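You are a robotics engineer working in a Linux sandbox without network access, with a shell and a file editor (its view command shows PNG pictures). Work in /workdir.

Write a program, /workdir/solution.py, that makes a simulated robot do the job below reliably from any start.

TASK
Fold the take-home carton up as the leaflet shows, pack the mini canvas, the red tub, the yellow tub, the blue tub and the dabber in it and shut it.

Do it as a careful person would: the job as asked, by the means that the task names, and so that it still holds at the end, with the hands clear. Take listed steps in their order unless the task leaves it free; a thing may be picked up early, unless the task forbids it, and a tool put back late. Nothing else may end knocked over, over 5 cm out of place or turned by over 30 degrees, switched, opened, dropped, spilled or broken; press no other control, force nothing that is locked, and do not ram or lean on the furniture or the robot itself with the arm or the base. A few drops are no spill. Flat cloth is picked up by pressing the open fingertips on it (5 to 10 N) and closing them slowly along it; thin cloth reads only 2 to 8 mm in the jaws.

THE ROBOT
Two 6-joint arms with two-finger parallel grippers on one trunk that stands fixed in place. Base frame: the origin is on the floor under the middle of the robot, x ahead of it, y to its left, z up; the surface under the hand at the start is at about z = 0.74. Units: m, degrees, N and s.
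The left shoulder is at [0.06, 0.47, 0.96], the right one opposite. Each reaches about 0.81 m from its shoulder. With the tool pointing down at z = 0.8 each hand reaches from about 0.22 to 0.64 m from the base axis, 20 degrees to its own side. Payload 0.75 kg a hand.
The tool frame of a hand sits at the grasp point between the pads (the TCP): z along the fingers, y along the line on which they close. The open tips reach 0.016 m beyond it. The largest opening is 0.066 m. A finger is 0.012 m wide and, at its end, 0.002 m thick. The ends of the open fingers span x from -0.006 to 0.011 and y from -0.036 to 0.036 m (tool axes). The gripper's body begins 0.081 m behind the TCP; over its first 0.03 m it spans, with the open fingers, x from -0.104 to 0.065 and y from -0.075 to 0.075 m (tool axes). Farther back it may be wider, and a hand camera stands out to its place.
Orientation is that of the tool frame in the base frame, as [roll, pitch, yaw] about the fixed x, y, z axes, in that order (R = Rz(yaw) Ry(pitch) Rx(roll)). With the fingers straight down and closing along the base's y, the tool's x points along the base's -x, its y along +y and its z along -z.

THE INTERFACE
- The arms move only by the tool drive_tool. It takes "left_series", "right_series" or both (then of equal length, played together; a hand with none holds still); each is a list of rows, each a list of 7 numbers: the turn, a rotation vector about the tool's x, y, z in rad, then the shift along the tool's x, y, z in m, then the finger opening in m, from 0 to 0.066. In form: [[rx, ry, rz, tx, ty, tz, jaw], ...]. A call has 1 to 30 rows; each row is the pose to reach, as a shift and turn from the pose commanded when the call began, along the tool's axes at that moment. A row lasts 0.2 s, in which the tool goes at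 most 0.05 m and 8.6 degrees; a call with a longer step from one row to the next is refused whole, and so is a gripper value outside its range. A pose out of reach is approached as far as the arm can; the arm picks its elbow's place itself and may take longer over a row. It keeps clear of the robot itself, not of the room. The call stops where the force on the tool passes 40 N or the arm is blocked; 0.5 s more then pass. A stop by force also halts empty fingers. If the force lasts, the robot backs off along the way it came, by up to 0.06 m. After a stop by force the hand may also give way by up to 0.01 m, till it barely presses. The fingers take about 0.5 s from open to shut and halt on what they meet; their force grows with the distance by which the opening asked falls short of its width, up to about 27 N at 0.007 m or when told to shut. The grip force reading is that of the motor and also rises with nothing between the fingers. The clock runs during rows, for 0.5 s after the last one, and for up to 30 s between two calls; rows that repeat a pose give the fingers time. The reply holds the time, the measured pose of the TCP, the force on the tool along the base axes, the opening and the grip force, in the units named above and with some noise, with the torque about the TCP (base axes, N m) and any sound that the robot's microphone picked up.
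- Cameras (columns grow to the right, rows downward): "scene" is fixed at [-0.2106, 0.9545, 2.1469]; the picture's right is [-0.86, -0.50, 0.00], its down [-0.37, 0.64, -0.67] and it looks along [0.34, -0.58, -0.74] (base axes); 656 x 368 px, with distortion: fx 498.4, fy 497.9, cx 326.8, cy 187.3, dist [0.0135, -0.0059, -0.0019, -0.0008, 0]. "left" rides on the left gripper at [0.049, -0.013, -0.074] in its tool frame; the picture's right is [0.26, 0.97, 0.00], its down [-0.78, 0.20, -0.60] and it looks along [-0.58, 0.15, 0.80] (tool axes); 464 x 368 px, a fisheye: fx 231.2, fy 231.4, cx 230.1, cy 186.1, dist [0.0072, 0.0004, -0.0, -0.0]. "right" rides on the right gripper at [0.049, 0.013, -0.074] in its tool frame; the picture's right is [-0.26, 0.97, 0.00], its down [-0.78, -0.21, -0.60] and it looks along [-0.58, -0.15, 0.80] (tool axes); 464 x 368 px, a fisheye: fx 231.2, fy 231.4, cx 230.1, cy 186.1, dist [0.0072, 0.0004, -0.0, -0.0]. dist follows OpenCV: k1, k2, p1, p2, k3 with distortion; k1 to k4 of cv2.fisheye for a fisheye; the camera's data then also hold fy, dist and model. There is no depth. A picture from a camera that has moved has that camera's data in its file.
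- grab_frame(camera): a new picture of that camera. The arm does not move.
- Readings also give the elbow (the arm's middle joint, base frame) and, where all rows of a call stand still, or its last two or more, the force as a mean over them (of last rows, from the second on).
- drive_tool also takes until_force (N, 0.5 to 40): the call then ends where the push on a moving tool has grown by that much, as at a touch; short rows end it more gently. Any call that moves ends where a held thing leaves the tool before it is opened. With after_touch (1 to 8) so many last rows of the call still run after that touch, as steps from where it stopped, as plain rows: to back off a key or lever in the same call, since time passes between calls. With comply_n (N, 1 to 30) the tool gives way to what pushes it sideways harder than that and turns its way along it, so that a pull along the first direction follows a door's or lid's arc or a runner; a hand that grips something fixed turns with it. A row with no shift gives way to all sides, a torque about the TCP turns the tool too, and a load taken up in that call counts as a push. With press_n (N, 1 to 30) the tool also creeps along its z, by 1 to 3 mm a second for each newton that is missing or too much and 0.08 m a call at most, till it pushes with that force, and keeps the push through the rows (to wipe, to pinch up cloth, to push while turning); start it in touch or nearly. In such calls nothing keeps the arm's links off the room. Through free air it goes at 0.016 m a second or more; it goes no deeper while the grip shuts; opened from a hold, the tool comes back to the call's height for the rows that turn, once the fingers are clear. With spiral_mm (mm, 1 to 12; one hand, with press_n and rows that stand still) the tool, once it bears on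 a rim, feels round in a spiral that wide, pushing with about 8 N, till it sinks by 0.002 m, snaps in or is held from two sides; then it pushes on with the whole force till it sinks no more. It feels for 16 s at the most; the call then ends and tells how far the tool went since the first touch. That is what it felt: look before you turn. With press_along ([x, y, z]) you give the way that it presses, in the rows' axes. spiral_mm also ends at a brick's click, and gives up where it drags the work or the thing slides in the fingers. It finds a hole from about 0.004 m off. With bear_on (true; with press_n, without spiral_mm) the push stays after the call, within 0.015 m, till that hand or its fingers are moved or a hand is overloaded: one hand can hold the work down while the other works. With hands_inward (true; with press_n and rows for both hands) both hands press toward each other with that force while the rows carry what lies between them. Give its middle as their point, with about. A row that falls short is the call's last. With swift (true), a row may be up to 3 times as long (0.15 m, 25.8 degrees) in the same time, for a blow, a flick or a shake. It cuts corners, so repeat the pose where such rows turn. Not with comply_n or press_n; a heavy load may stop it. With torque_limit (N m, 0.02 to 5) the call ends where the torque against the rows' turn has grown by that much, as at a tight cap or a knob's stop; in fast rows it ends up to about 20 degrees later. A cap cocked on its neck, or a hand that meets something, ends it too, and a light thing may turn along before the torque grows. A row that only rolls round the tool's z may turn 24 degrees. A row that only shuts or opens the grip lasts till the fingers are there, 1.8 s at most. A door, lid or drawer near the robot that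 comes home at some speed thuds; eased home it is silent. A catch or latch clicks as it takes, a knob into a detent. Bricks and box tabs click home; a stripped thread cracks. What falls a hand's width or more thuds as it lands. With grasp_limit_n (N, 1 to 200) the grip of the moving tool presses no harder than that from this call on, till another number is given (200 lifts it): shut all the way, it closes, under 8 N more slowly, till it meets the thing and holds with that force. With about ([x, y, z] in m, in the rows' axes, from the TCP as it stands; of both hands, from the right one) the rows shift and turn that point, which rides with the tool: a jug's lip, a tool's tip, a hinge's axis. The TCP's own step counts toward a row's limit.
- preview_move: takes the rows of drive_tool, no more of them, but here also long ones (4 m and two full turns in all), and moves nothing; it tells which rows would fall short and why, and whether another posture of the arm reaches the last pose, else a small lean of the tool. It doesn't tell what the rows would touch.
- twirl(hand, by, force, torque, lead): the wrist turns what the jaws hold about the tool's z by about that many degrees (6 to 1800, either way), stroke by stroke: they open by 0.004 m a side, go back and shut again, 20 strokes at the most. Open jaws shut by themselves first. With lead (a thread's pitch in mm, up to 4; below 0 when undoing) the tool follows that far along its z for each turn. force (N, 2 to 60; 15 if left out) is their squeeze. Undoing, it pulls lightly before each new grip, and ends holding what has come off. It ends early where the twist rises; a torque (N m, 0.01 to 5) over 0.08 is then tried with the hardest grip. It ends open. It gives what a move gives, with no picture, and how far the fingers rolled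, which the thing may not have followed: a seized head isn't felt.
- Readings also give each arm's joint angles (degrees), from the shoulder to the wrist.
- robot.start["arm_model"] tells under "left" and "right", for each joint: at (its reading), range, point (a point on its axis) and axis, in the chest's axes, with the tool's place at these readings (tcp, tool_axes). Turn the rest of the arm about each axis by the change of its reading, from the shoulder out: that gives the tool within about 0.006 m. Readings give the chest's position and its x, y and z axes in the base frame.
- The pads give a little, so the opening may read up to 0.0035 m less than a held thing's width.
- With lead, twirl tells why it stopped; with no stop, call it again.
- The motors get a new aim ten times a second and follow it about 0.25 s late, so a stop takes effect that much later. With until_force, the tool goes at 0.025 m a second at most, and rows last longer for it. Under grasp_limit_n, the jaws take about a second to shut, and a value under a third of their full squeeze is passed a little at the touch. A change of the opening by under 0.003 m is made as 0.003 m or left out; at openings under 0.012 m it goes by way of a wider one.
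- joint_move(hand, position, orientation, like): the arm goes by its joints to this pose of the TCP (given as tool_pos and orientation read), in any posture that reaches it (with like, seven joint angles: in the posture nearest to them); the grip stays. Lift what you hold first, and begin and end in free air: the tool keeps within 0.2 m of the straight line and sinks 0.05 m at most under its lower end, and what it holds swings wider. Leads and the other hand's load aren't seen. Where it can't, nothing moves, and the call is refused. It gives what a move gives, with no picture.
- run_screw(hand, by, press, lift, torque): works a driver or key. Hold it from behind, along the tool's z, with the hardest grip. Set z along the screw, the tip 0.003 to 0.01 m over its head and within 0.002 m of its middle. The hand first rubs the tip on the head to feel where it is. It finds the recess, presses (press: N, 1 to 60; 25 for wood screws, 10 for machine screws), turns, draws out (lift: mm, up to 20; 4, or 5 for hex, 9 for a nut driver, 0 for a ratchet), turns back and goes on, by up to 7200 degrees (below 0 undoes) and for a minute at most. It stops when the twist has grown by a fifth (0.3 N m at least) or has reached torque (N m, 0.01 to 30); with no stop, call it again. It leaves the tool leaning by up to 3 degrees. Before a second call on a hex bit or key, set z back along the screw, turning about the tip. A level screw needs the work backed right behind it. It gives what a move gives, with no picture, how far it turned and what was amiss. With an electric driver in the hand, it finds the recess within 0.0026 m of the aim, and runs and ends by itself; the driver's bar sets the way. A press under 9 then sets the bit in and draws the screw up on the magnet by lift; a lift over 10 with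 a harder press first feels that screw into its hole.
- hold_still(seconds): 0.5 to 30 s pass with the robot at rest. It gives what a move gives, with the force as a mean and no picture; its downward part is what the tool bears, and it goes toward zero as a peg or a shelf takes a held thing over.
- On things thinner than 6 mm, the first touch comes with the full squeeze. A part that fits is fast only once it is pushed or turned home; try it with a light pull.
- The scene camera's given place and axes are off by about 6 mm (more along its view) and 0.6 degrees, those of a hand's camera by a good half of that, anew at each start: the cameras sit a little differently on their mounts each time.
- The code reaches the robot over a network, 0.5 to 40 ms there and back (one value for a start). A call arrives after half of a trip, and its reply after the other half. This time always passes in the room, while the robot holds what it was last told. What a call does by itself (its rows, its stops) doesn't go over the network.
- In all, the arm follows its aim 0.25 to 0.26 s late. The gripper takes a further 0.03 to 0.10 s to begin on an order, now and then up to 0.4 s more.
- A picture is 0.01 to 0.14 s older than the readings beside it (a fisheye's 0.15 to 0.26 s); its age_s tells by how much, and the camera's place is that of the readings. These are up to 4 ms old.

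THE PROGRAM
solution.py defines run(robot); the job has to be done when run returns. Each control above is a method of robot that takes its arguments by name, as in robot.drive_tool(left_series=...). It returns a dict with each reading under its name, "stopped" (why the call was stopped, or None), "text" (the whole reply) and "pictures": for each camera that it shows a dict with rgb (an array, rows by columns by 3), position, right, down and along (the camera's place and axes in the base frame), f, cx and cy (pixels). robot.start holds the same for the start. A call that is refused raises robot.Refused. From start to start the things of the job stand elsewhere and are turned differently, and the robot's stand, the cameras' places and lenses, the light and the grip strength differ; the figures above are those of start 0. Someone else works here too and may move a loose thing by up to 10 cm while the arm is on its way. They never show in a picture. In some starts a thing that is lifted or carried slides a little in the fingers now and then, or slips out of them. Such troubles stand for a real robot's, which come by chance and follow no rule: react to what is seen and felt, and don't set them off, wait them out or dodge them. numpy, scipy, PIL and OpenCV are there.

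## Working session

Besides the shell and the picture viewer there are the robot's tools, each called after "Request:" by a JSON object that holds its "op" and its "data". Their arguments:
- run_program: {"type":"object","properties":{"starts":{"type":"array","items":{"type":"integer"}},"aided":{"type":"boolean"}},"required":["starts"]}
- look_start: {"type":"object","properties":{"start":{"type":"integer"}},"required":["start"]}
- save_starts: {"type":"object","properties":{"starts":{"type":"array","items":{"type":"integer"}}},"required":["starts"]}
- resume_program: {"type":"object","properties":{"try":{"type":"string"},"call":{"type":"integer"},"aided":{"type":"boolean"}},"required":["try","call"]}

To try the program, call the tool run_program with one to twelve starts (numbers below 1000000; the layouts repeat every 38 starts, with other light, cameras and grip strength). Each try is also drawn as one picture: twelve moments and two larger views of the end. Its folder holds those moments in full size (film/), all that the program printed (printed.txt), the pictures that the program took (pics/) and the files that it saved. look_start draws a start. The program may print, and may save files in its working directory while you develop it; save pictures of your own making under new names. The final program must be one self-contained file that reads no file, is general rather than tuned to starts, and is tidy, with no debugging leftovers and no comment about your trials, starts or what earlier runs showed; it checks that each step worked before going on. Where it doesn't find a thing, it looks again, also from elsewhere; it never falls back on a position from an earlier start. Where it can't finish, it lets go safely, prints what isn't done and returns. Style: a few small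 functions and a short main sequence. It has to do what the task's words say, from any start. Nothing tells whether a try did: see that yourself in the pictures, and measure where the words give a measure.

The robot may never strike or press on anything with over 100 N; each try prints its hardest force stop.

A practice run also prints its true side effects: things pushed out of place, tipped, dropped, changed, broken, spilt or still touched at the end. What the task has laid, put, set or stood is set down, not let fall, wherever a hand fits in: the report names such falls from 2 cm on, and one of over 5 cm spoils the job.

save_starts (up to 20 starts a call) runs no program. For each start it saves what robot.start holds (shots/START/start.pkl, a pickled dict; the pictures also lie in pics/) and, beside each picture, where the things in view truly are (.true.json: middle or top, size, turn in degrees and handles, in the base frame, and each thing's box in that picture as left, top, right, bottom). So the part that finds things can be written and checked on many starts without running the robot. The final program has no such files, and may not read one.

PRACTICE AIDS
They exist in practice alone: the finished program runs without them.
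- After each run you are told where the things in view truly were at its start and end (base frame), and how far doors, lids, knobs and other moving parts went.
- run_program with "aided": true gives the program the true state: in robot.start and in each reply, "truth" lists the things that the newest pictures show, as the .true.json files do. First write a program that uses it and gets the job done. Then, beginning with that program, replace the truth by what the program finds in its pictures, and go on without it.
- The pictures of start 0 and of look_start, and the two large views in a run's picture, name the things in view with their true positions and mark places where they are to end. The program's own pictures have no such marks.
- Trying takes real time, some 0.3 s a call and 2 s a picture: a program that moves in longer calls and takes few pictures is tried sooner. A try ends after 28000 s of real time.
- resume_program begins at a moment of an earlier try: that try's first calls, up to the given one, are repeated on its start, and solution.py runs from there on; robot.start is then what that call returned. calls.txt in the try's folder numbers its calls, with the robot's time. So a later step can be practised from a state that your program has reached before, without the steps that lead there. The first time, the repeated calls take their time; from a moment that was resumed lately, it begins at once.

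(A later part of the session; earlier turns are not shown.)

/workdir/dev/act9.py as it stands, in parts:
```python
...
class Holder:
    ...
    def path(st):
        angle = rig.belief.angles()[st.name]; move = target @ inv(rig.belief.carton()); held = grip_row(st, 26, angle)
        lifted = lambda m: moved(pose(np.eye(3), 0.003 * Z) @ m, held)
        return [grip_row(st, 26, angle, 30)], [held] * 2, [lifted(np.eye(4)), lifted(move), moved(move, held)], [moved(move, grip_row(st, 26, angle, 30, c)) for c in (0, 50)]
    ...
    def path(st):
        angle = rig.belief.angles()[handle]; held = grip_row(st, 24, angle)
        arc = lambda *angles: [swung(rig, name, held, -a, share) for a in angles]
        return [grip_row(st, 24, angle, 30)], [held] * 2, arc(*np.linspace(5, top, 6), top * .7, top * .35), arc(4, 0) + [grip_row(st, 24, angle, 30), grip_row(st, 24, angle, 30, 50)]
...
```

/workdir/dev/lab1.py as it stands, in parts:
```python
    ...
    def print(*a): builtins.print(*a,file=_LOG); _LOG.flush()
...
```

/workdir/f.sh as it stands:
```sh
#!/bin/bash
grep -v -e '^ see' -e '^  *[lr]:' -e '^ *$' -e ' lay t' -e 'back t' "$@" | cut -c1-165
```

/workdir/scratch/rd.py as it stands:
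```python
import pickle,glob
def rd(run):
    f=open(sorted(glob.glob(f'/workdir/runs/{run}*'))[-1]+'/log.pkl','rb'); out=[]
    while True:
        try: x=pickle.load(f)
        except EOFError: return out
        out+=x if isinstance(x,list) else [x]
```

View /workdir/runs/032_start8/film.png

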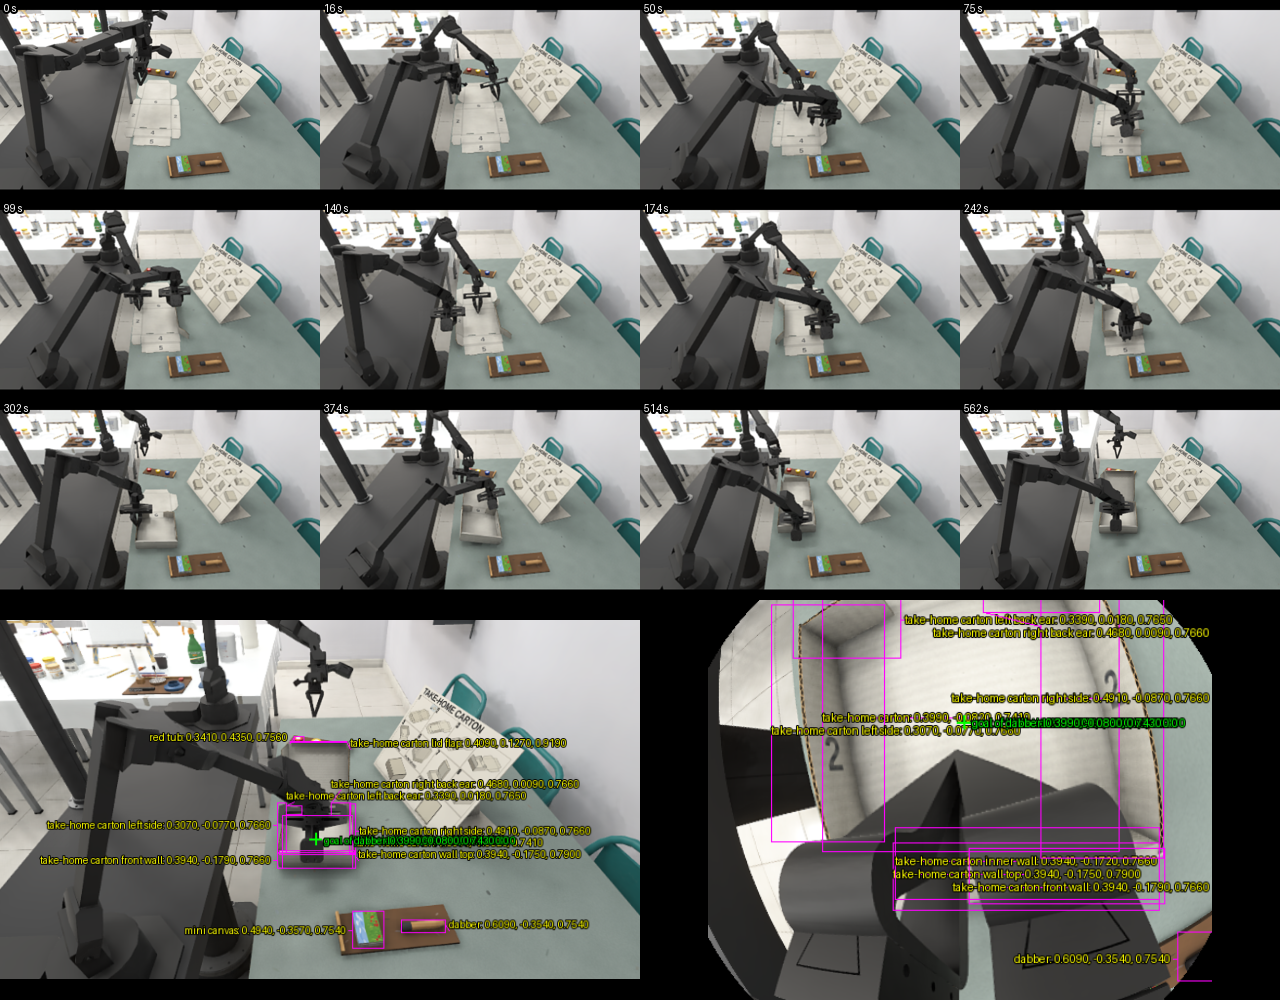

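```bash
cd /workdir; for s in 1 9 10 15; do echo "=== $s"; ./f.sh runs/032_start$s/log.txt | grep -v -e 'bears' | awk '/DONE sideL/{f=1} f' | grep -v -e '^  File' -e '^    ' -e '== mark' | cut -c1-190; done
```

```text
=== 1
DONE sideL 181.1
 stance sideR left along 74.64 lean -30 tilt 12 side -1 score 7.3 comfort 10 room 28
 stance sideR right along -93.3 lean 8 tilt 0 side 1 score 9.5 comfort 17 room 55
 stance sideR left along 74.64 lean -30 tilt 12 side -1 score 7.3 comfort 10 room 28
#189 eared t=198.2 | r [84 -112  60] e[-3 -0 -3] F[4 1 -4] gap 50.9/0 | sideR=87 fearR=82 | [0.416, -0.105, 0.741] -3.0 0
DONE fearR 200.0
 stance sideL left along 55.98 lean 15 tilt 0 side 1 score 14.4 comfort 16 room 36
 stance sideL right along -93.3 lean -8 tilt -8 side -1 score 3.5 comfort 7 room 14
 stance sideL left along 74.64 lean 15 tilt 0 side 1 score 13.4 comfort 19 room 32
 stance sideL right along -93.3 lean -8 tilt 0 side -1 score 9.6 comfort 16 room 33
 stance sideL left along 74.64 lean 15 tilt 0 side 1 score 13.4 comfort 19 room 33
#203 eared t=216.8 | r [-93 -114  67] e[-1 -2 1] F[6 5 -2] gap 50.6/0 | sideL=84 fearL=80 | [0.416, -0.107, 0.741] -2.0 0
DONE fearL 218.8
 stance sideR right along -55.98 lean 0 tilt 0 side 1 score 14.5 comfort 21 room 34
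 stance sideR left along 93.3 lean -8 tilt -15 side -1 score -9.9 comfort -8 room -4 [85, 86, 85, 83, 85, 86] [62, 61, 53, 48, 48, 53] [64, 75, 68, 49, 14, -4] [-39,
 stance sideR right along -74.64 lean 15 tilt 0 side 1 score 13.2 comfort 27 room 34
 stance sideR left along 93.3 lean 8 tilt -15 side -1 score -9.8 comfort -8 room 14 [86, 87, 86, 84, 86, 87] [68, 55, 44, 41, 39, 44] [78, 87, 86, 67, 31, 14] [-42, 
 stance sideR right along -55.98 lean 30 tilt 0 side 1 score 10.8 comfort 27 room 24
   !! 210 left hand out of reach: row 3 (row 3: joint 2 at its end (1 is at the shoulder); short by 0.034 m and 4.0 degrees)
#219 eared t=236.7 | l [-61 116 120] e[-155  -1  55] F[9 -12 -2] gap 51.8/0 | sideR=79 fearR=66 | [0.416, -0.107, 0.743] -3.0 1
 stance sideL right along 20 lean 8 tilt 0 side 1 score 13.5 comfort 30 room 53
 stance sideL left along 45 lean 8 tilt 0 side -1 score 12.9 comfort 15 room 52
 stance sideR right along 20 lean 30 tilt 0 side 1 score 10.5 comfort 16 room 25
 stance sideR left along 45 lean 8 tilt 0 side -1 score -8.1 comfort -7 room 50 [99, 99, 102, 102, 99, 146] [52, 52, 55, 53, 50, 100] [99, 99, 102, 102, 99, 146] [-4
   !! 221 stopped in row 13 (right hand): the arm was blocked (hand on the other arm); 
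UPSET bearR stopped in row 13 (right hand): the arm was blocked (hand on the other arm); the commanded pose is now the measured one
 stance sideL right along 20 lean 8 tilt 0 side 1 score 14.5 comfort 30 room 53
 stance sideL left along 45 lean 8 tilt 0 side -1 score 12.9 comfort 15 room 52
 stance sideR right along 20 lean 30 tilt 0 side -1 score 10.5 comfort 15 room 25
 stance sideR left along 45 lean 8 tilt 0 side -1 score -8.1 comfort -7 room 50 [99, 99, 102, 102, 99, 146] [52, 52, 55, 53, 50, 100] [99, 99, 102, 102, 99, 146] [-4
#232 carried to [0.4 -0.09] t=252.6 | r [-101  12  78] e[0 -1 2] F[1 1 -4] gap 30.1/0 | sideR=82 | [0.402, -0.089, 0.742] -1.0 0
 stance sideR right along -55.98 lean 0 tilt 0 side -1 score 14.7 comfort 20 room 34
 stance sideR left along 93.3 lean -42 tilt 0 side -1 score -12.3 comfort -2 room 5 [33, 36, 42, 45, 45, 41] [33, 36, 42, 45, 36, 33] [33, 36, 42, 45, 21, 5] [-33, 7
 stance sideR right along -55.98 lean 0 tilt 0 side 1 score 13.5 comfort 21 room 36
 stance sideR left along 93.3 lean -8 tilt -15 side 1 score -10.6 comfort -9 room -6 [81, 84, 87, 87, 89, 88] [62, 61, 57, 52, 42, 44] [54, 57, 46, 30, 3, -6] [-38, 
 stance sideR right along -74.64 lean 30 tilt 0 side 1 score 9.3 comfort 27 room 24
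   !! 238 left hand out of reach: row 6 (row 6: joint 2 at its end (1 is at the shoulder); short by 0.042 m and 9.0 degrees)
#247 eared t=272.2 | l [25 181 106] e[-65 66 47] F[-1 0 -5] gap 50.2/0 | fearR=9 bearR=-39 | [0.403, -0.09, 0.741] 0.0 0
Traceback (most recent call last):
AssertionError: bearR
=== 9
DONE sideL 160.2
 stance sideR left along 74.64 lean -30 tilt 12 side -1 score 8.0 comfort 11 room 28
 stance sideR right along -93.3 lean 8 tilt -8 side 1 score 11.5 comfort 17 room 44
 stance sideR left along 74.64 lean -30 tilt 12 side -1 score 8.0 comfort 11 room 28
#174 eared t=176.7 | r [131 -119  54] e[-2 -3 -2] F[6 6 -4] gap 50.6/0 | fearR=5 | [0.39, -0.07, 0.741] -21.0 0
 stance sideL right along 20 lean 8 tilt 0 side 1 score 13.3 comfort 19 room 62
 stance sideL left along 45 lean 18 tilt 0 side 1 score 13.9 comfort 16 room 51
 stance sideR right along 20 lean 8 tilt 0 side -1 score 13.2 comfort 17 room 50
 stance sideR left along 45 lean 8 tilt 0 side -1 score -7.8 comfort -7 room 51 [100, 100, 103, 103, 100, 140] [52, 52, 55, 54, 51, 101] [100, 100, 103, 103, 100, 14
#183 carried to [0.4 -0.09] t=189.1 | l [-89 42 81] e[4 1 2] F[-0 -0 -5] gap 30.1/0 | sideL=92 | [0.407, -0.09, 0.742] 0.0 0
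 stance sideR left along 74.64 lean -30 tilt 12 side -1 score 10.5 comfort 14 room 28
 stance sideR right along -93.3 lean 18 tilt -15 side 1 score 12.7 comfort 17 room 40
 stance sideR left along 74.64 lean -30 tilt 12 side -1 score 10.5 comfort 14 room 28
#196 eared t=203.6 | r [84 -110  50] e[-1 -3 -6] F[11 5 -4] gap 51.8/0 | sideR=84 fearR=81 | [0.406, -0.09, 0.741] -3.0 0
DONE fearR 205.5
 stance sideL left along 55.98 lean 15 tilt 0 side 1 score 14.4 comfort 19 room 35
 stance sideL right along -93.3 lean -8 tilt -8 side -1 score 3.5 comfort 8 room 14
 stance sideL left along 74.64 lean 15 tilt 0 side 1 score 13.5 comfort 20 room 32
 stance sideL right along -93.3 lean -8 tilt 0 side -1 score 9.1 comfort 15 room 29
 stance sideL left along 74.64 lean 15 tilt 0 side 1 score 13.5 comfort 20 room 33
#210 eared t=222.1 | r [-92 -115  68] e[-0 -1 2] F[5 6 -4] gap 51.2/0 | sideL=84 fearL=80 | [0.406, -0.089, 0.741] -1.0 0
DONE fearL 223.8
 stance sideR right along -55.98 lean 0 tilt 0 side 1 score 14.5 comfort 21 room 35
 stance sideR left along 93.3 lean -8 tilt -15 side -1 score -10.1 comfort -8 room -3 [82, 84, 85, 85, 87, 87] [61, 61, 55, 50, 51, 53] [63, 76, 69, 50, 14, -3] [-38
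 stance sideR right along -74.64 lean 15 tilt 0 side 1 score 13.3 comfort 27 room 33
 stance sideR left along 93.3 lean 8 tilt -15 side -1 score -10.0 comfort -8 room 14 [83, 85, 86, 86, 88, 88] [66, 55, 45, 42, 41, 44] [78, 85, 86, 67, 31, 14] [-41,
 stance sideR right along -55.98 lean 30 tilt 0 side 1 score 10.8 comfort 27 room 24
   !! 218 left hand out of reach: row 3 (row 3: joint 2 at its end (1 is at the shoulder); short by 0.016 m and 2.0 degrees)
#227 eared t=242.4 | l [-40 111 118] e[-135  -5  55] F[9 -11 -2] gap 51.5/0 | sideR=81 fearR=-3 bearR=-42 | [0.406, -0.09, 0.742] -2.0 0
 stance sideR right along -55.98 lean 0 tilt 0 side 1 score 14.6 comfort 21 room 36
 stance sideR left along 93.3 lean -8 tilt -15 side -1 score -10.1 comfort -9 room -3 [80, 83, 86, 86, 88, 87] [61, 60, 55, 52, 53, 54] [64, 76, 69, 50, 14, -3] [-38
 stance sideR right along -74.64 lean 15 tilt 0 side 1 score 13.4 comfort 27 room 35
 stance sideR left along 93.3 lean 8 tilt -15 side -1 score -10.1 comfort -9 room 14 [81, 84, 87, 87, 89, 88] [63, 54, 46, 43, 43, 44] [79, 84, 87, 67, 30, 14] [-41,
 stance sideR right along -55.98 lean 30 tilt 0 side 1 score 10.7 comfort 27 room 23
#244 eared t=264.0 | l [-44 113 118] e[-135  -2  56] F[7 -11 -2] gap 51.5/0 | fearR=12 | [0.406, -0.091, 0.741] -1.0 0
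 stance sideR right along -55.98 lean 0 tilt 0 side 1 score 14.6 comfort 21 room 35
 stance sideR left along 93.3 lean -8 tilt -15 side -1 score -10.0 comfort -9 room -3 [81, 83, 86, 86, 88, 87] [61, 60, 55, 50, 53, 54] [64, 76, 69, 50, 14, -3] [-38
 stance sideR right along -74.64 lean 15 tilt 0 side 1 score 13.4 comfort 27 room 34
 stance sideR left along 93.3 lean 8 tilt -15 side -1 score -10.0 comfort -9 room 14 [81, 84, 87, 87, 89, 88] [64, 54, 45, 43, 42, 44] [80, 84, 87, 67, 31, 14] [-41,
 stance sideR right along -55.98 lean 30 tilt 0 side 1 score 10.9 comfort 27 room 24
#259 eared t=281.3 | l [-42 111 117] e[-134  -4  55] F[8 -13 -0] gap 50.9/0 | | [0.411, -0.089, 0.741] -1.0 0
Traceback (most recent call last):
AssertionError: bearR
=== 10
DONE sideL 147.6
 stance sideL right along 20 lean -8 tilt 0 side -1 score 14.4 comfort 18 room 62
 stance sideL left along 45 lean 18 tilt 0 side 1 score 13.9 comfort 16 room 51
 stance sideR right along 20 lean 8 tilt 0 side 1 score 14.0 comfort 17 room 62
 stance sideR left along 45 lean -8 tilt 0 side -1 score -7.9 comfort -7 room 62 [106, 106, 109, 109, 106, 147] [62, 62, 65, 67, 64, 113] [106, 106, 109, 109, 106, 1
#161 carried to [0.4 -0.09] t=157.3 | r [-89 23 82] e[-2 -0 3] F[-0 -0 -4] gap 30.1/0 | | [0.4, -0.09, 0.742] -1.0 0
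 stance sideR left along 74.64 lean -30 tilt 12 side -1 score 10.0 comfort 14 room 28
 stance sideR right along -93.3 lean 8 tilt -8 side 1 score 10.7 comfort 14 room 45
 stance sideR left along 74.64 lean -30 tilt 12 side -1 score 10.0 comfort 14 room 28
#176 eared t=175.3 | r [119 -115  56] e[-2 -6 -0] F[7 7 -4] gap 50.6/0 | fearR=4 | [0.39, -0.07, 0.741] -15.0 0
 stance sideL right along 20 lean 8 tilt 0 side 1 score 13.3 comfort 20 room 62
 stance sideL left along 45 lean 18 tilt 0 side 1 score 14.0 comfort 16 room 51
 stance sideR right along 20 lean 18 tilt 0 side 1 score 13.8 comfort 17 room 51
 stance sideR left along 45 lean -30 tilt 0 side -1 score -4.0 comfort -2 room 45 [74, 74, 77, 77, 74, 124] [45, 45, 48, 54, 51, 84] [74, 74, 77, 77, 74, 124] [-43, 
#185 carried to [0.4 -0.09] t=186.9 | l [-90 38 79] e[1 -0 -1] F[-1 1 -5] gap 30.1/0 | sideL=91 | [0.404, -0.088, 0.742] 0.0 0
 stance sideR left along 74.64 lean -30 tilt 12 side -1 score 10.6 comfort 15 room 28
 stance sideR right along -93.3 lean 18 tilt -15 side 1 score 12.7 comfort 17 room 41
 stance sideR left along 74.64 lean -30 tilt 12 side -1 score 10.6 comfort 15 room 28
#199 eared t=201.9 | r [77 -112  54] e[-5 -4 -1] F[8 5 -4] gap 51.4/0 | sideR=85 fearR=76 | [0.404, -0.091, 0.741] -2.0 0
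DONE fearR 203.9
 stance sideL left along 55.98 lean 15 tilt 0 side 1 score 14.3 comfort 18 room 35
 stance sideL right along -93.3 lean -8 tilt -8 side -1 score 3.5 comfort 7 room 14
 stance sideL left along 74.64 lean 15 tilt 0 side 1 score 13.4 comfort 19 room 32
 stance sideL right along -93.3 lean -8 tilt 0 side -1 score 8.7 comfort 15 room 28
 stance sideL left along 74.64 lean 15 tilt 0 side 1 score 13.4 comfort 19 room 33
#215 eared t=221.8 | r [-96 -116  71] e[-2 -3 5] F[5 5 -3] gap 50.4/0 | sideL=82 fearL=80 | [0.403, -0.091, 0.741] -1.0 0
DONE fearL 223.7
 stance sideR right along -55.98 lean 0 tilt 0 side 1 score 14.5 comfort 21 room 35
 stance sideR left along 93.3 lean -8 tilt -15 side -1 score -10.0 comfort -8 room -3 [83, 85, 85, 84, 86, 87] [62, 61, 54, 49, 50, 53] [63, 76, 68, 49, 14, -3] [-38
 stance sideR right along -74.64 lean 15 tilt 0 side 1 score 13.2 comfort 27 room 33
 stance sideR left along 93.3 lean 8 tilt -15 side -1 score -10.0 comfort -8 room 14 [84, 86, 86, 85, 87, 88] [67, 55, 45, 41, 41, 44] [78, 86, 86, 67, 31, 14] [-41,
 stance sideR right along -55.98 lean 30 tilt 0 side 1 score 10.9 comfort 26 room 24
   !! 222 left hand out of reach: row 3 (row 3: joint 2 at its end (1 is at the shoulder); short by 0.013 m and 2.0 degrees)
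   !! 227 stopped in row 7 (right hand): the force on the tool passed its limit at 40 N ; 
UPSET bearR stopped in row 7 (right hand): the force on the tool passed its limit at 40 N (the readings are from after the stop); the commanded pose is now the measu
 stance sideR right along -55.98 lean 0 tilt 0 side 1 score 14.7 comfort 20 room 35
 stance sideR left along 93.3 lean -8 tilt -15 side -1 score -10.0 comfort -9 room -3 [81, 83, 86, 86, 88, 87] [61, 60, 55, 50, 52, 54] [64, 76, 69, 50, 14, -3] [-38
 stance sideR right along -74.64 lean 15 tilt 0 side 1 score 13.5 comfort 27 room 34
 stance sideR left along 93.3 lean 8 tilt -15 side -1 score -9.9 comfort -9 room 14 [82, 84, 87, 87, 89, 88] [64, 54, 45, 43, 42, 44] [79, 84, 87, 67, 31, 14] [-41, 
 stance sideR right along -55.98 lean 30 tilt 0 side 1 score 11.3 comfort 27 room 25
   !! 237 left hand out of reach: row 1 (row 1: the arm is stretched; short by 0.013 m and 1.0 degrees)
#246 eared t=256.6 | l [-34 156 119] e[-127  37  57] F[-1 -0 -4] gap 51.6/0 | sideR=82 fearR=6 | [0.411, -0.095, 0.741] -1.0 0
 stance sideR right along -55.98 lean 0 tilt 0 side 1 score 14.6 comfort 21 room 36
 stance sideR left along 93.3 lean -8 tilt -15 side -1 score -10.0 comfort -9 room -3 [80, 83, 86, 86, 88, 87] [61, 60, 55, 51, 53, 54] [65, 76, 69, 49, 14, -3] [-38
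 stance sideR right along -74.64 lean 15 tilt 0 side 1 score 13.4 comfort 26 room 35
 stance sideR left along 93.3 lean 8 tilt -15 side -1 score -10.0 comfort -9 room 14 [81, 84, 87, 87, 89, 88] [64, 53, 45, 43, 43, 44] [81, 84, 87, 67, 30, 14] [-41,
 stance sideR right along -55.98 lean 30 tilt 0 side 1 score 11.4 comfort 26 room 25
#262 eared t=276.1 | l [-40 160 158] e[-134  42  97] F[-0 -1 -4] gap 51.5/0 | fearR=10 bearR=-38 | [0.413, -0.096, 0.741] -1.0 0
Traceback (most recent call last):
AssertionError: bearR
=== 15
DONE sideL 165.8
 stance sideR left along 74.64 lean -42 tilt 12 side -1 score 6.0 comfort 10 room 20
 stance sideR right along -93.3 lean 8 tilt -8 side 1 score 11.2 comfort 15 room 46
 stance sideR left along 74.64 lean -42 tilt 12 side -1 score 6.0 comfort 10 room 20
#183 eared t=182.0 | r [121 -114  58] e[-4 -1 0] F[4 4 -5] gap 50.8/0 | fearR=5 | [0.408, -0.077, 0.741] -20.0 0
 stance sideL right along 20 lean 8 tilt 0 side 1 score 13.3 comfort 18 room 62
 stance sideL left along 45 lean 18 tilt 0 side 1 score 13.9 comfort 16 room 51
 stance sideR right along 20 lean 18 tilt 0 side 1 score 13.8 comfort 16 room 51
 stance sideR left along 45 lean -8 tilt 0 side -1 score -7.9 comfort -7 room 62 [106, 106, 109, 109, 106, 147] [62, 62, 65, 67, 64, 114] [106, 106, 109, 109, 106, 1
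#192 carried to [0.4 -0.09] t=194.1 | l [-90 40 77] e[4 3 -1] F[0 0 -5] gap 30.2/0 | | [0.404, -0.086, 0.742] 0.0 0
 stance sideR left along 74.64 lean -30 tilt 12 side -1 score 10.6 comfort 15 room 28
 stance sideR right along -93.3 lean 18 tilt -15 side 1 score 12.7 comfort 17 room 41
 stance sideR left along 74.64 lean -30 tilt 12 side -1 score 10.6 comfort 15 room 28
#205 eared t=208.9 | r [85 -109  56] e[-0 -1 -1] F[5 2 -4] gap 51.6/0 | sideR=85 fearR=83 | [0.406, -0.089, 0.741] -2.0 0
DONE fearR 210.6
 stance sideL left along 55.98 lean 15 tilt 0 side 1 score 14.3 comfort 17 room 35
 stance sideL right along -93.3 lean -8 tilt -8 side -1 score 3.5 comfort 7 room 14
 stance sideL left along 74.64 lean 15 tilt 0 side 1 score 13.4 comfort 18 room 32
 stance sideL right along -93.3 lean -8 tilt 0 side -1 score 9.4 comfort 16 room 30
 stance sideL left along 74.64 lean 15 tilt 0 side 1 score 13.4 comfort 18 room 33
#219 eared t=226.5 | r [-94 -115  71] e[1 -2 4] F[6 5 -4] gap 51.0/0 | sideL=83 fearL=82 | [0.406, -0.09, 0.741] 0.0 0
DONE fearL 228.2
 stance sideR right along -55.98 lean 0 tilt 0 side 1 score 14.5 comfort 20 room 35
 stance sideR left along 93.3 lean -8 tilt -15 side -1 score -10.0 comfort -8 room -3 [83, 85, 85, 84, 86, 87] [62, 61, 54, 49, 50, 53] [64, 76, 68, 49, 14, -3] [-38
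 stance sideR right along -74.64 lean 15 tilt 0 side 1 score 13.2 comfort 26 room 33
 stance sideR left along 93.3 lean 8 tilt -15 side -1 score -10.0 comfort -8 room 14 [84, 86, 86, 85, 87, 88] [66, 55, 45, 41, 41, 44] [79, 86, 86, 67, 31, 14] [-41,
 stance sideR right along -55.98 lean 30 tilt 0 side 1 score 10.8 comfort 26 room 24
   !! 226 left hand out of reach: row 3 (row 3: joint 2 at its end (1 is at the shoulder); short by 0.016 m and 2.0 degrees)
#235 eared t=245.0 | l [-37 115 122] e[-135  0  58] F[8 -12 -1] gap 51.6/0 | front=2 back=-2 sideR=78 fearR=64 | [0.406, -0.09, 0.744] 0.0 2
 stance sideR right along -55.98 lean 0 tilt 0 side 1 score 14.7 comfort 21 room 36
 stance sideR left along 93.3 lean -8 tilt -15 side -1 score -10.2 comfort -9 room -3 [79, 82, 86, 87, 89, 87] [61, 60, 56, 53, 54, 54] [64, 76, 70, 50, 14, -3] [-38
 stance sideR right along -74.64 lean 15 tilt 0 side 1 score 13.4 comfort 27 room 33
 stance sideR left along 93.3 lean 8 tilt -15 side -1 score -10.1 comfort -9 room 14 [80, 83, 87, 88, 90, 88] [63, 54, 46, 44, 43, 44] [79, 83, 87, 68, 30, 14] [-41,
 stance sideR right along -74.64 lean 30 tilt 0 side 1 score 9.8 comfort 28 room 24
#251 eared t=263.4 | l [-42 112 121] e[-135  -4  59] F[9 -12 -1] gap 51.3/0 | back=0 sideR=82 | [0.408, -0.092, 0.741] -1.0 0
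 stance sideR right along -55.98 lean 0 tilt 0 side 1 score 14.6 comfort 20 room 36
 stance sideR left along 93.3 lean -8 tilt -15 side -1 score -10.1 comfort -9 room -3 [80, 83, 86, 86, 88, 87] [61, 60, 55, 51, 53, 54] [65, 76, 69, 49, 14, -3] [-38
 stance sideR right along -74.64 lean 15 tilt 0 side 1 score 13.4 comfort 26 room 34
 stance sideR left along 93.3 lean 8 tilt -15 side -1 score -10.0 comfort -9 room 14 [81, 84, 87, 87, 89, 88] [64, 53, 45, 43, 42, 44] [80, 84, 87, 67, 30, 14] [-41,
 stance sideR right along -74.64 lean 30 tilt 0 side 1 score 10.4 comfort 28 room 25
#266 eared t=281.4 | l [-44 112 121] e[-137  -4  59] F[9 -12 -1] gap 51.6/0 | | [0.41, -0.092, 0.741] -1.0 0
Traceback (most recent call last):
AssertionError: bearR
```

```bash
cd /workdir; for s in 11 18 14; do echo "=== $s"; ./f.sh runs/032_start$s/log.txt | grep -v -e 'bears' | grep -v -e '^  File' -e '^    ' -e '== mark' | head -32 | cut -c1-190; done
```

```text
=== 11
 stance back left along 121 lean -30 tilt -12 side 1 score 10.4 comfort 16 room 48
 stance back right along -121 lean 0 tilt 0 side -1 score 7.0 comfort 8 room 18
#18 slid to [0.4 -0.09] t=13.3 | l [126 170 52] e[-1 1 -4] F[-1 1 -5] gap 0.0/26 | | [0.382, -0.092, 0.742] -3.0 0
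 stance back left along 121 lean -30 tilt 0 side 1 score 12.4 comfort 15 room 52
 stance back right along -121 lean 0 tilt 12 side -1 score 7.9 comfort 18 room 20
#27 slid to [0.4 -0.09] t=20.9 | l [127 165 55] e[-1 -2 0] F[-2 1 -5] gap 0.0/25 | | [0.382, -0.091, 0.742] -4.0 0
 stance sideR left along 75 lean -30 tilt 15 side -1 score 9.8 comfort 12 room 47
 stance sideL right along -30 lean 0 tilt -7 side 1 score 4.3 comfort 27 room 11
 stance sideR left along 75 lean -30 tilt 15 side -1 score 9.8 comfort 12 room 47
 stance sideL right along -30 lean 0 tilt -7 side 1 score 4.3 comfort 27 room 11
 stance sideR left along 75 lean -30 tilt 15 side -1 score 9.8 comfort 12 room 47
TIP sideR lean 0 F6.5 sh0.2 g4.6 [4: 3.1 g5.2] [20: 18.3 g4.9] [36: 31.9 g4.7] -> 8.5 [0.389, -0.1, 0.742] -2.0
 stance sideR left along 40 lean -30 tilt 0 side -1 score 14.0 comfort 16 room 50
 stance sideR right along -60 lean 0 tilt -7 side -1 score 13.7 comfort 14 room 30
 stance sideR left along 40 lean -30 tilt 0 side -1 score 13.9 comfort 16 room 30
SCOOP sideR lean 0 F7 g3.7 4.7 8.6 -> 45.1 [0.387, -0.107] -4.0
 stance back left along 121 lean -30 tilt -12 side 1 score 10.4 comfort 16 room 48
 stance back right along -121 lean 15 tilt 24 side -1 score 9.7 comfort 15 room 39
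   !! 69 right hand out of reach: row 3 (row 3: the arm would meet the other arm; short by 0.018 m and 6.0 degrees)
   !! 72 left hand out of reach: row 1 (row 1: the arm would meet the other arm; short by 0.012 m and 0.0 degrees)
   !! 73 left hand out of reach: row 1 (row 1: the arm would meet the other arm; short by 0.028 m and 5.0 degrees) right hand out of reach: row 1 (row 1: the a
#77 slid to [0.4 -0.09] t=72.3 | l [25 126 119] e[-90 -44 59] F[8 -10 -2] gap 0.0/26 | sideR=44 | [0.387, -0.107, 0.742] -4.0 0
 stance back left along 121 lean -30 tilt -12 side 1 score 10.6 comfort 16 room 48
 stance back right along -121 lean 15 tilt 24 side -1 score 10.0 comfort 15 room 39
#86 slid to [0.4 -0.09] t=79.9 | l [28 125 118] e[-88 -45 58] F[9 -9 -3] gap 0.0/26 | | [0.387, -0.107, 0.742] -4.0 0
 stance sideR left along 60 lean -30 tilt 0 side -1 score 12.8 comfort 16 room 50
 stance sideR right along -60 lean 8 tilt -10 side 1 score 11.2 comfort 14 room 44
 stance sideR left along 60 lean -30 tilt 0 side -1 score 12.8 comfort 16 room 44
   !! 87 right hand out of reach: row 11 (row 11: joint 5 at its end (1 is at the shoulder); short by 0.028 m and 12.0 degrees)
   !! 99 right hand out of reach: row 1 (row 1: the arm would meet the other arm; short by 0.015 m and 6.0 degrees)
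#100 over t=95.6 | r [34 -104 116] e[-20 -46 94] F[14 2 -1] gap 0.0/26 | | [0.387, -0.107, 0.742] -4.0 0
#105 one t=99.5 | r [-28 -117 126] e[-74 -58 114] F[6 5 -0] gap 0.0/26 | | [0.387, -0.107, 0.742] -4.0 0
=== 18
 stance back left along 121 lean -30 tilt 0 side 1 score 11.9 comfort 15 room 52
 stance back right along -121 lean 0 tilt 12 side -1 score 5.8 comfort 18 room 18
#18 slid to [0.4 -0.09] t=13.3 | l [140 157 50] e[0 0 -5] F[-1 1 -5] gap 0.0/25 | | [0.383, -0.091, 0.742] 1.0 0
 stance sideR left along 75 lean -30 tilt 15 side -1 score 12.8 comfort 15 room 47
 stance sideL right along -30 lean 0 tilt -7 side 1 score 5.6 comfort 25 room 13
 stance sideR left along 75 lean -30 tilt 15 side -1 score 12.8 comfort 15 room 47
TIP sideR lean 0 F4.5 sh0.2 g2.5 [4: 3.9 g3.8] [20: 18.7 g2.9] [36: 3.7 g0.0] -> 6.8 [0.389, -0.099, 0.742] 3.0
 stance sideR left along 40 lean -30 tilt 0 side -1 score 14.0 comfort 18 room 50
 stance sideR right along -60 lean 8 tilt -7 side -1 score 11.6 comfort 15 room 43
 stance sideR left along 40 lean -30 tilt 0 side -1 score 14.0 comfort 18 room 43
SCOOP sideR lean 8 F8 g4.5 5.3 6.9 -> 43.4 [0.386, -0.105] 0.0
 stance back left along 121 lean -30 tilt 0 side 1 score 11.5 comfort 15 room 52
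 stance back right along -121 lean 0 tilt 12 side -1 score 7.3 comfort 18 room 19
   !! 56 left hand out of reach: row 3 (row 3: the arm would meet the other arm; short by 0.006 m and 4.0 degrees) right hand out of reach: row 3 (row 3: the a
   !! 59 left hand out of reach: row 1 (row 1: the arm would meet the other arm; short by 0.015 m and 0.0 degrees)
   !! 60 left hand out of reach: row 1 (row 1: the arm would meet the other arm; short by 0.031 m and 5.0 degrees) right hand out of reach: row 1 (row 1: the a
#64 slid to [0.4 -0.09] t=60.7 | l [27 113 109] e[-105 -51  52] F[8 -10 -2] gap 0.0/25 | sideR=42 | [0.386, -0.104, 0.742] 0.0 0
 stance back left along 121 lean -30 tilt 0 side 1 score 11.7 comfort 15 room 52
 stance back right along -121 lean 0 tilt 12 side -1 score 7.4 comfort 18 room 19
#73 slid to [0.4 -0.09] t=68.5 | l [25 113 111] e[-107 -52  53] F[8 -9 -2] gap 0.0/26 | | [0.386, -0.104, 0.742] 0.0 0
 stance sideR left along 40 lean -30 tilt 0 side -1 score 13.9 comfort 15 room 50
 stance sideR right along -60 lean 8 tilt -10 side 1 score 9.1 comfort 13 room 24
 stance sideR left along 60 lean -30 tilt 0 side -1 score 12.9 comfort 18 room 44
   !! 76 left hand out of reach: row 1 (row 1: joint 6 at its end (1 is at the shoulder); short by 0.009 m and 1.0 degrees)
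   !! 85 right hand out of reach: row 5 (row 5: joint 6 at its end (1 is at the shoulder); short by 0.009 m and 4.0 degrees)
#87 over t=84.3 | r [-6 -203  50] e[-65 -146  29] F[1 -1 3] gap 0.0/25 | | [0.386, -0.104, 0.742] 0.0 0
#92 one t=87.8 | r [-69 -194  36] e[-121 -135  22] F[2 0 3] gap 0.0/26 | | [0.386, -0.104, 0.742] 0.0 0
#97 two t=92.4 | r [-70 -193  36] e[-123 -135  22] F[1 0 3] gap 0.0/26 | | [0.386, -0.104, 0.742] 0.0 0
#98 two t=92.4 | r [-70 -193  36] e[-123 -135  22] F[1 0 3] gap 0.0/26 | | [0.386, -0.104, 0.742] 0.0 0
#101 laid t=96.7 | r [18 -276 106] e[-97 -218  38] F[-7 -0 -0] gap 0.0/25 | | [0.386, -0.104, 0.742] 0.0 0
 stance back left along 121 lean -30 tilt 0 side 1 score 11.2 comfort 15 room 52
 stance back right along -121 lean 0 tilt 12 side -1 score 5.2 comfort 18 room 19
=== 14
 stance back left along 121 lean -30 tilt 0 side 1 score 11.9 comfort 15 room 52
 stance back right along -121 lean -15 tilt 0 side -1 score -4.0 comfort 12 room -3 [-3, -3] [-3, -3] [-3, -3] [80, 49, 73, -18, 54, -97] [73, 58, 56, -16, 63, -100]
   !! 10 right hand out of reach: row 12 (row 12: the arm would meet the robot's body; short by 0.011 m and 0.0 degrees)
#18 slid to [0.4 -0.09] t=13.7 | l [221 146 57] e[27 9 1] F[-0 -1 -5] gap 0.0/25 | | [0.345, -0.093, 0.741] 7.0 0
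 stance back left along 121 lean -30 tilt 0 side 1 score 12.2 comfort 15 room 52
 stance back right along -121 lean -15 tilt 0 side -1 score -3.0 comfort 12 room -3 [-3, -3] [-3, -3] [-3, -3] [80, 49, 73, -18, 54, -97] [73, 58, 56, -16, 63, -100]
#27 slid to [0.4 -0.09] t=22.4 | l [225 153 52] e[32 15 -3] F[-1 1 -5] gap 0.0/25 | | [0.345, -0.093, 0.741] 7.0 0
 stance sideR left along 75 lean -30 tilt 0 side -1 score 13.5 comfort 18 room 50
 stance sideL right along -30 lean 0 tilt -7 side 1 score -2.7 comfort 21 room -4 [-4, 73, 149] [-4, 73, 149] [-4, 73, 139] [65, 27, 117, -11, 33, -23] [57, 17, 100,
 stance sideR left along 75 lean -30 tilt 0 side -1 score 13.5 comfort 18 room 50
 stance sideL right along -30 lean 0 tilt -7 side 1 score -2.7 comfort 21 room -4 [-4, 73, 149] [-4, 73, 149] [-4, 73, 139] [65, 27, 117, -11, 33, -23] [57, 17, 100,
 stance sideR left along 75 lean -30 tilt 0 side -1 score 13.5 comfort 18 room 50
TIP sideR lean 0 F6.5 sh0.2 g0.1 [4: 0.0 g0.1] -> 0.0 [0.345, -0.093, 0.741] 7.0
 stance back left along 121 lean -30 tilt 0 side 1 score 11.8 comfort 15 room 52
 stance back right along -121 lean -15 tilt 0 side -1 score -3.7 comfort 12 room -3 [-3, -3] [-3, -3] [-3, -3] [80, 49, 73, -18, 54, -97] [73, 58, 56, -16, 63, -100]
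   !! 54 right hand out of reach: row 4 (row 4: the arm is stretched; short by 0.018 m and 0.0 degrees)
#55 slid to [0.4 -0.09] t=52.2 | l [239 178 63] e[45 40 8] F[1 -0 -5] gap 0.0/24 | | [0.345, -0.093, 0.741] 7.0 0
 stance back left along 121 lean -30 tilt 0 side 1 score 12.2 comfort 15 room 52
 stance back right along -121 lean -15 tilt 0 side -1 score -3.4 comfort 12 room -3 [-3, -3] [-3, -3] [-3, -3] [80, 49, 73, -18, 54, -97] [73, 58, 56, -16, 63, -100]
#64 slid to [0.4 -0.09] t=59.8 | l [285 134 96] e[90 -1 39] F[-12 12  1] gap 0.0/25 | | [0.345, -0.093, 0.741] 7.0 0
 stance sideR left along 75 lean -30 tilt 0 side -1 score 13.4 comfort 18 room 50
 stance sideL right along -30 lean 0 tilt -7 side 1 score -2.9 comfort 21 room -4 [-4, 73, 149] [-4, 73, 149] [-4, 73, 139] [65, 27, 117, -11, 33, -23] [57, 17, 100,
 stance sideR left along 75 lean -30 tilt 0 side -1 score 13.4 comfort 18 room 50
 stance sideL right along -30 lean 0 tilt -7 side 1 score -2.9 comfort 21 room -4 [-4, 73, 149] [-4, 73, 149] [-4, 73, 139] [65, 27, 117, -11, 33, -23] [57, 17, 100,
 stance sideR left along 75 lean -30 tilt 0 side -1 score 13.4 comfort 18 room 50
   !! 67 left hand out of reach: row 2 (row 2: joint 2 at its end (1 is at the shoulder); short by 0.005 m and 0.0 degrees)
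   !! 71 right hand out of reach: row 5 (row 5: joint 6 at its end (1 is at the shoulder); short by 0.039 m and 16.0 degrees)
TIP sideR lean 0 F6.5 sh0.2 g0.1 [4: 0.0 g0.1] -> 0.0 [0.345, -0.093, 0.741] 7.0
 stance back left along 121 lean -30 tilt 0 side 1 score 12.0 comfort 15 room 52
 stance back right along -121 lean -15 tilt 0 side -1 score -3.5 comfort 12 room -3 [-3, -3] [-3, -3] [-3, -3] [80, 49, 73, -18, 54, -97] [73, 58, 56, -16, 63, -100]
#93 slid to [0.4 -0.09] t=86.8 | l [221 121 170] e[25 -15 112] F[1 -0 -4] gap 0.0/25 | | [0.345, -0.093, 0.741] 7.0 0
 stance back left along 121 lean -30 tilt 0 side 1 score 11.7 comfort 15 room 52
```

```bash
cd /workdir; cat scratch/lv.py; awk '/DONE sideL/{f=1} f' runs/032_start9/log.txt | head -14 | cut -c1-200; awk '/DONE sideL/{f=1} f' runs/032_start8/log.txt | grep -v "^ see" | head -40 | cut -c1-170; python3 - <<'E'
import sys; sys.path.insert(0,'scratch')
from rd import rd
L=rd('032_start9')
print([(i,r['tag'],r['cam'][0],r['n']) for i,r in enumerate(L) if 150<r['n']<200])
E
```

```text
#!/usr/bin/env python3
import sys,cv2,numpy as np,pickle,glob
# usage: lv.py run scale cols tags...
run,sc,cols=sys.argv[1],float(sys.argv[2]),int(sys.argv[3])
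run=sorted(glob.glob(f'/workdir/runs/{run}*'))[-1]
sys.path.insert(0,"/workdir/scratch"); from rd import rd; L=rd(sys.argv[1])
tags=sys.argv[4:]
ims=[]
for i,e in enumerate(L):
    if tags and e['tag'] not in tags and str(i) not in tags: continue
    im=e['pic']['rgb'][:,:,::-1].copy()
    if e['cam']!='scene': im=cv2.rotate(im,cv2.ROTATE_180)
    im=cv2.resize(im,None,fx=sc,fy=sc,interpolation=cv2.INTER_CUBIC if sc>=1 else cv2.INTER_AREA)
    cv2.putText(im,f"{i} {e['cam']} {e['tag']}",(4,14),0,0.5,(0,255,255),1)
    ims.append(im)
H=max(i.shape[0] for i in ims);W=max(i.shape[1] for i in ims)
ims=[np.pad(i,((0,H-i.shape[0]),(0,W-i.shape[1]),(0,0))) for i in ims]
while len(ims)%cols: ims.append(np.zeros((H,W,3),np.uint8))
cv2.imwrite('/workdir/scratch/a.png',np.vstack([np.hstack(ims[i:i+cols]) for i in range(0,len(ims),cols)]))
DONE sideL 160.2
 stance sideR left along 74.64 lean -30 tilt 12 side -1 score 8.0 comfort 11 room 28
 stance sideR right along -93.3 lean 8 tilt -8 side 1 score 11.5 comfort 17 room 44
 stance sideR left along 74.64 lean -30 tilt 12 side -1 score 8.0 comfort 11 room 28
 see left hold 0.70 err [-1.1  1.1 -0.5] [ 1.2  2.2 -2.6]
  bears 10.2 reads [-9. 11. 21.]
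 see right ear 0.66 err [-0.2 -1.7  4. ] [ 0.6  1.2 -0.8]
 see right eared 0.66 err [-0.1 -1.6  4.3] [ 0.3  1.4 -0. ]
#174 eared t=176.7 | r [131 -119  54] e[-2 -3 -2] F[6 6 -4] gap 50.6/0 | fearR=5 | [0.39, -0.07, 0.741] -21.0 0
== mark 175 fearR
 stance sideL right along 20 lean 8 tilt 0 side 1 score 13.3 comfort 19 room 62
 stance sideL left along 45 lean 18 tilt 0 side 1 score 13.9 comfort 16 room 51
 stance sideR right along 20 lean 8 tilt 0 side -1 score 13.2 comfort 17 room 50
 stance sideR left along 45 lean 8 tilt 0 side -1 score -7.8 comfort -7 room 51 [100, 100, 103, 103, 100, 140] [52, 52, 55, 54, 51, 101] [100, 100, 103, 103, 100, 140] [-54, 77, 11, 10, 91, -123] [-53
DONE sideL 158.7
 stance sideR left along 74.64 lean -30 tilt 12 side -1 score 10.3 comfort 13 room 28
 stance sideR right along -93.3 lean 8 tilt 0 side 1 score 8.8 comfort 14 room 55
 stance sideR left along 74.64 lean -30 tilt 12 side -1 score 10.3 comfort 13 room 28
  bears 12.2 reads [-6.  7. 24.]
#167 eared t=177.9 | r [83 -112  64] e[-2 -1 1] F[8 4 -4] gap 51.2/0 | sideR=88 fearR=79 | [0.414, -0.103, 0.741] 2.0 0
== mark 168 fearR
DONE fearR 179.9
 stance sideL left along 55.98 lean 15 tilt 0 side 1 score 14.0 comfort 15 room 36
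 stance sideL right along -93.3 lean -30 tilt 0 side -1 score 4.9 comfort 13 room 31
 stance sideL left along 55.98 lean 15 tilt 0 side 1 score 14.0 comfort 15 room 36
 stance sideL right along -93.3 lean -30 tilt 0 side -1 score 4.9 comfort 13 room 31
 stance sideL left along 55.98 lean 15 tilt 0 side 1 score 14.0 comfort 15 room 36
  bears 11.0 reads [-4.  8. 25.]
#182 eared t=198.0 | r [-99 -105  70] e[-1 1 1] F[5 2 -6] gap 51.7/0 | sideL=83 fearL=85 bearL=-37 | [0.415, -0.102, 0.741] 4.0 0
== mark 183 fearL
DONE fearL 199.9
 stance sideR right along -55.98 lean 0 tilt 0 side 1 score 14.4 comfort 19 room 34
 stance sideR left along 93.3 lean -42 tilt 0 side -1 score -7.3 comfort 2 room 32 [38, 39, 41, 42, 42, 41] [38, 38, 41, 42, 35, 32] [38, 39, 41, 42, 42, 41] [-33, 68, 41
 stance sideR right along -55.98 lean 0 tilt 0 side 1 score 14.4 comfort 19 room 34
 stance sideR left along 93.3 lean -42 tilt 0 side -1 score -7.3 comfort 2 room 32 [38, 39, 41, 42, 42, 41] [38, 38, 41, 42, 35, 32] [38, 39, 41, 42, 42, 41] [-33, 68, 41
 stance sideR right along -55.98 lean 0 tilt 0 side 1 score 14.4 comfort 19 room 34
  bears 9.6 reads [-3. -3. 25.]
#196 eared t=216.3 | l [83 111 65] e[-3 3 -2] F[7 -5 -5] gap 52.0/0 | bearR=78 | [0.414, -0.101, 0.741] 4.0 0
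== mark 197 bearR
DONE bearR 218.1
 stance sideL right along -55.98 lean 0 tilt 0 side -1 score 14.6 comfort 21 room 35
 stance sideL left along 93.3 lean 18 tilt 0 side 1 score 0.2 comfort 13 room 14
 stance sideL right along -55.98 lean -15 tilt 0 side -1 score 14.1 comfort 18 room 34
 stance sideL left along 93.3 lean 18 tilt 0 side 1 score 2.9 comfort 13 room 19
 stance sideL right along -55.98 lean -15 tilt 0 side -1 score 14.1 comfort 18 room 34
  bears 6.1 reads [-3. -7. 24.]
#211 eared t=235.6 | l [-96 111 71] e[-1 2 0] F[5 -8 -3] gap 51.5/0 | bearL=82 | [0.415, -0.102, 0.741] 3.0 0
== mark 212 bearL
DONE bearL 237.6
 stance front right along 0 lean 0 tilt 0 side -1 score 14.2 comfort 34 room 34
 stance sideL left along 45 lean 30 tilt 0 side 1 score 5.5 comfort 9 room 43
 stance front right along 0 lean 0 tilt 0 side -1 score 14.2 comfort 34 room 34
  bears 9.5 reads [-2.  0. 25.]
#225 rocked t=254.1 | l [-102  44  75] e[3 3 -3] F[5 -8 -4] gap 30.5/0 | front=10 sideL=81 | [0.418, -0.102, 0.742] 3.0 0
[(41, '', 'r', 153), (42, '', 'r', 156), (43, 'laid', 'r', 159), (44, 'hold', 'l', 162), (45, 'ear', 'r', 166), (46, 'eared', 'r', 174), (47, 'carry', 'l', 177), (48, 'carried', 'l', 183), (49, 'hold', 'l', 185), (50, 'ear', 'r', 189), (51, 'eared', 'r', 196), (52, 'hold', 'l', 199)]
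```

```bash
cd /workdir; python3 scratch/lv.py 032_start9 0.9 3 44 45 46 49 50 51
```

```text
(no output)
```

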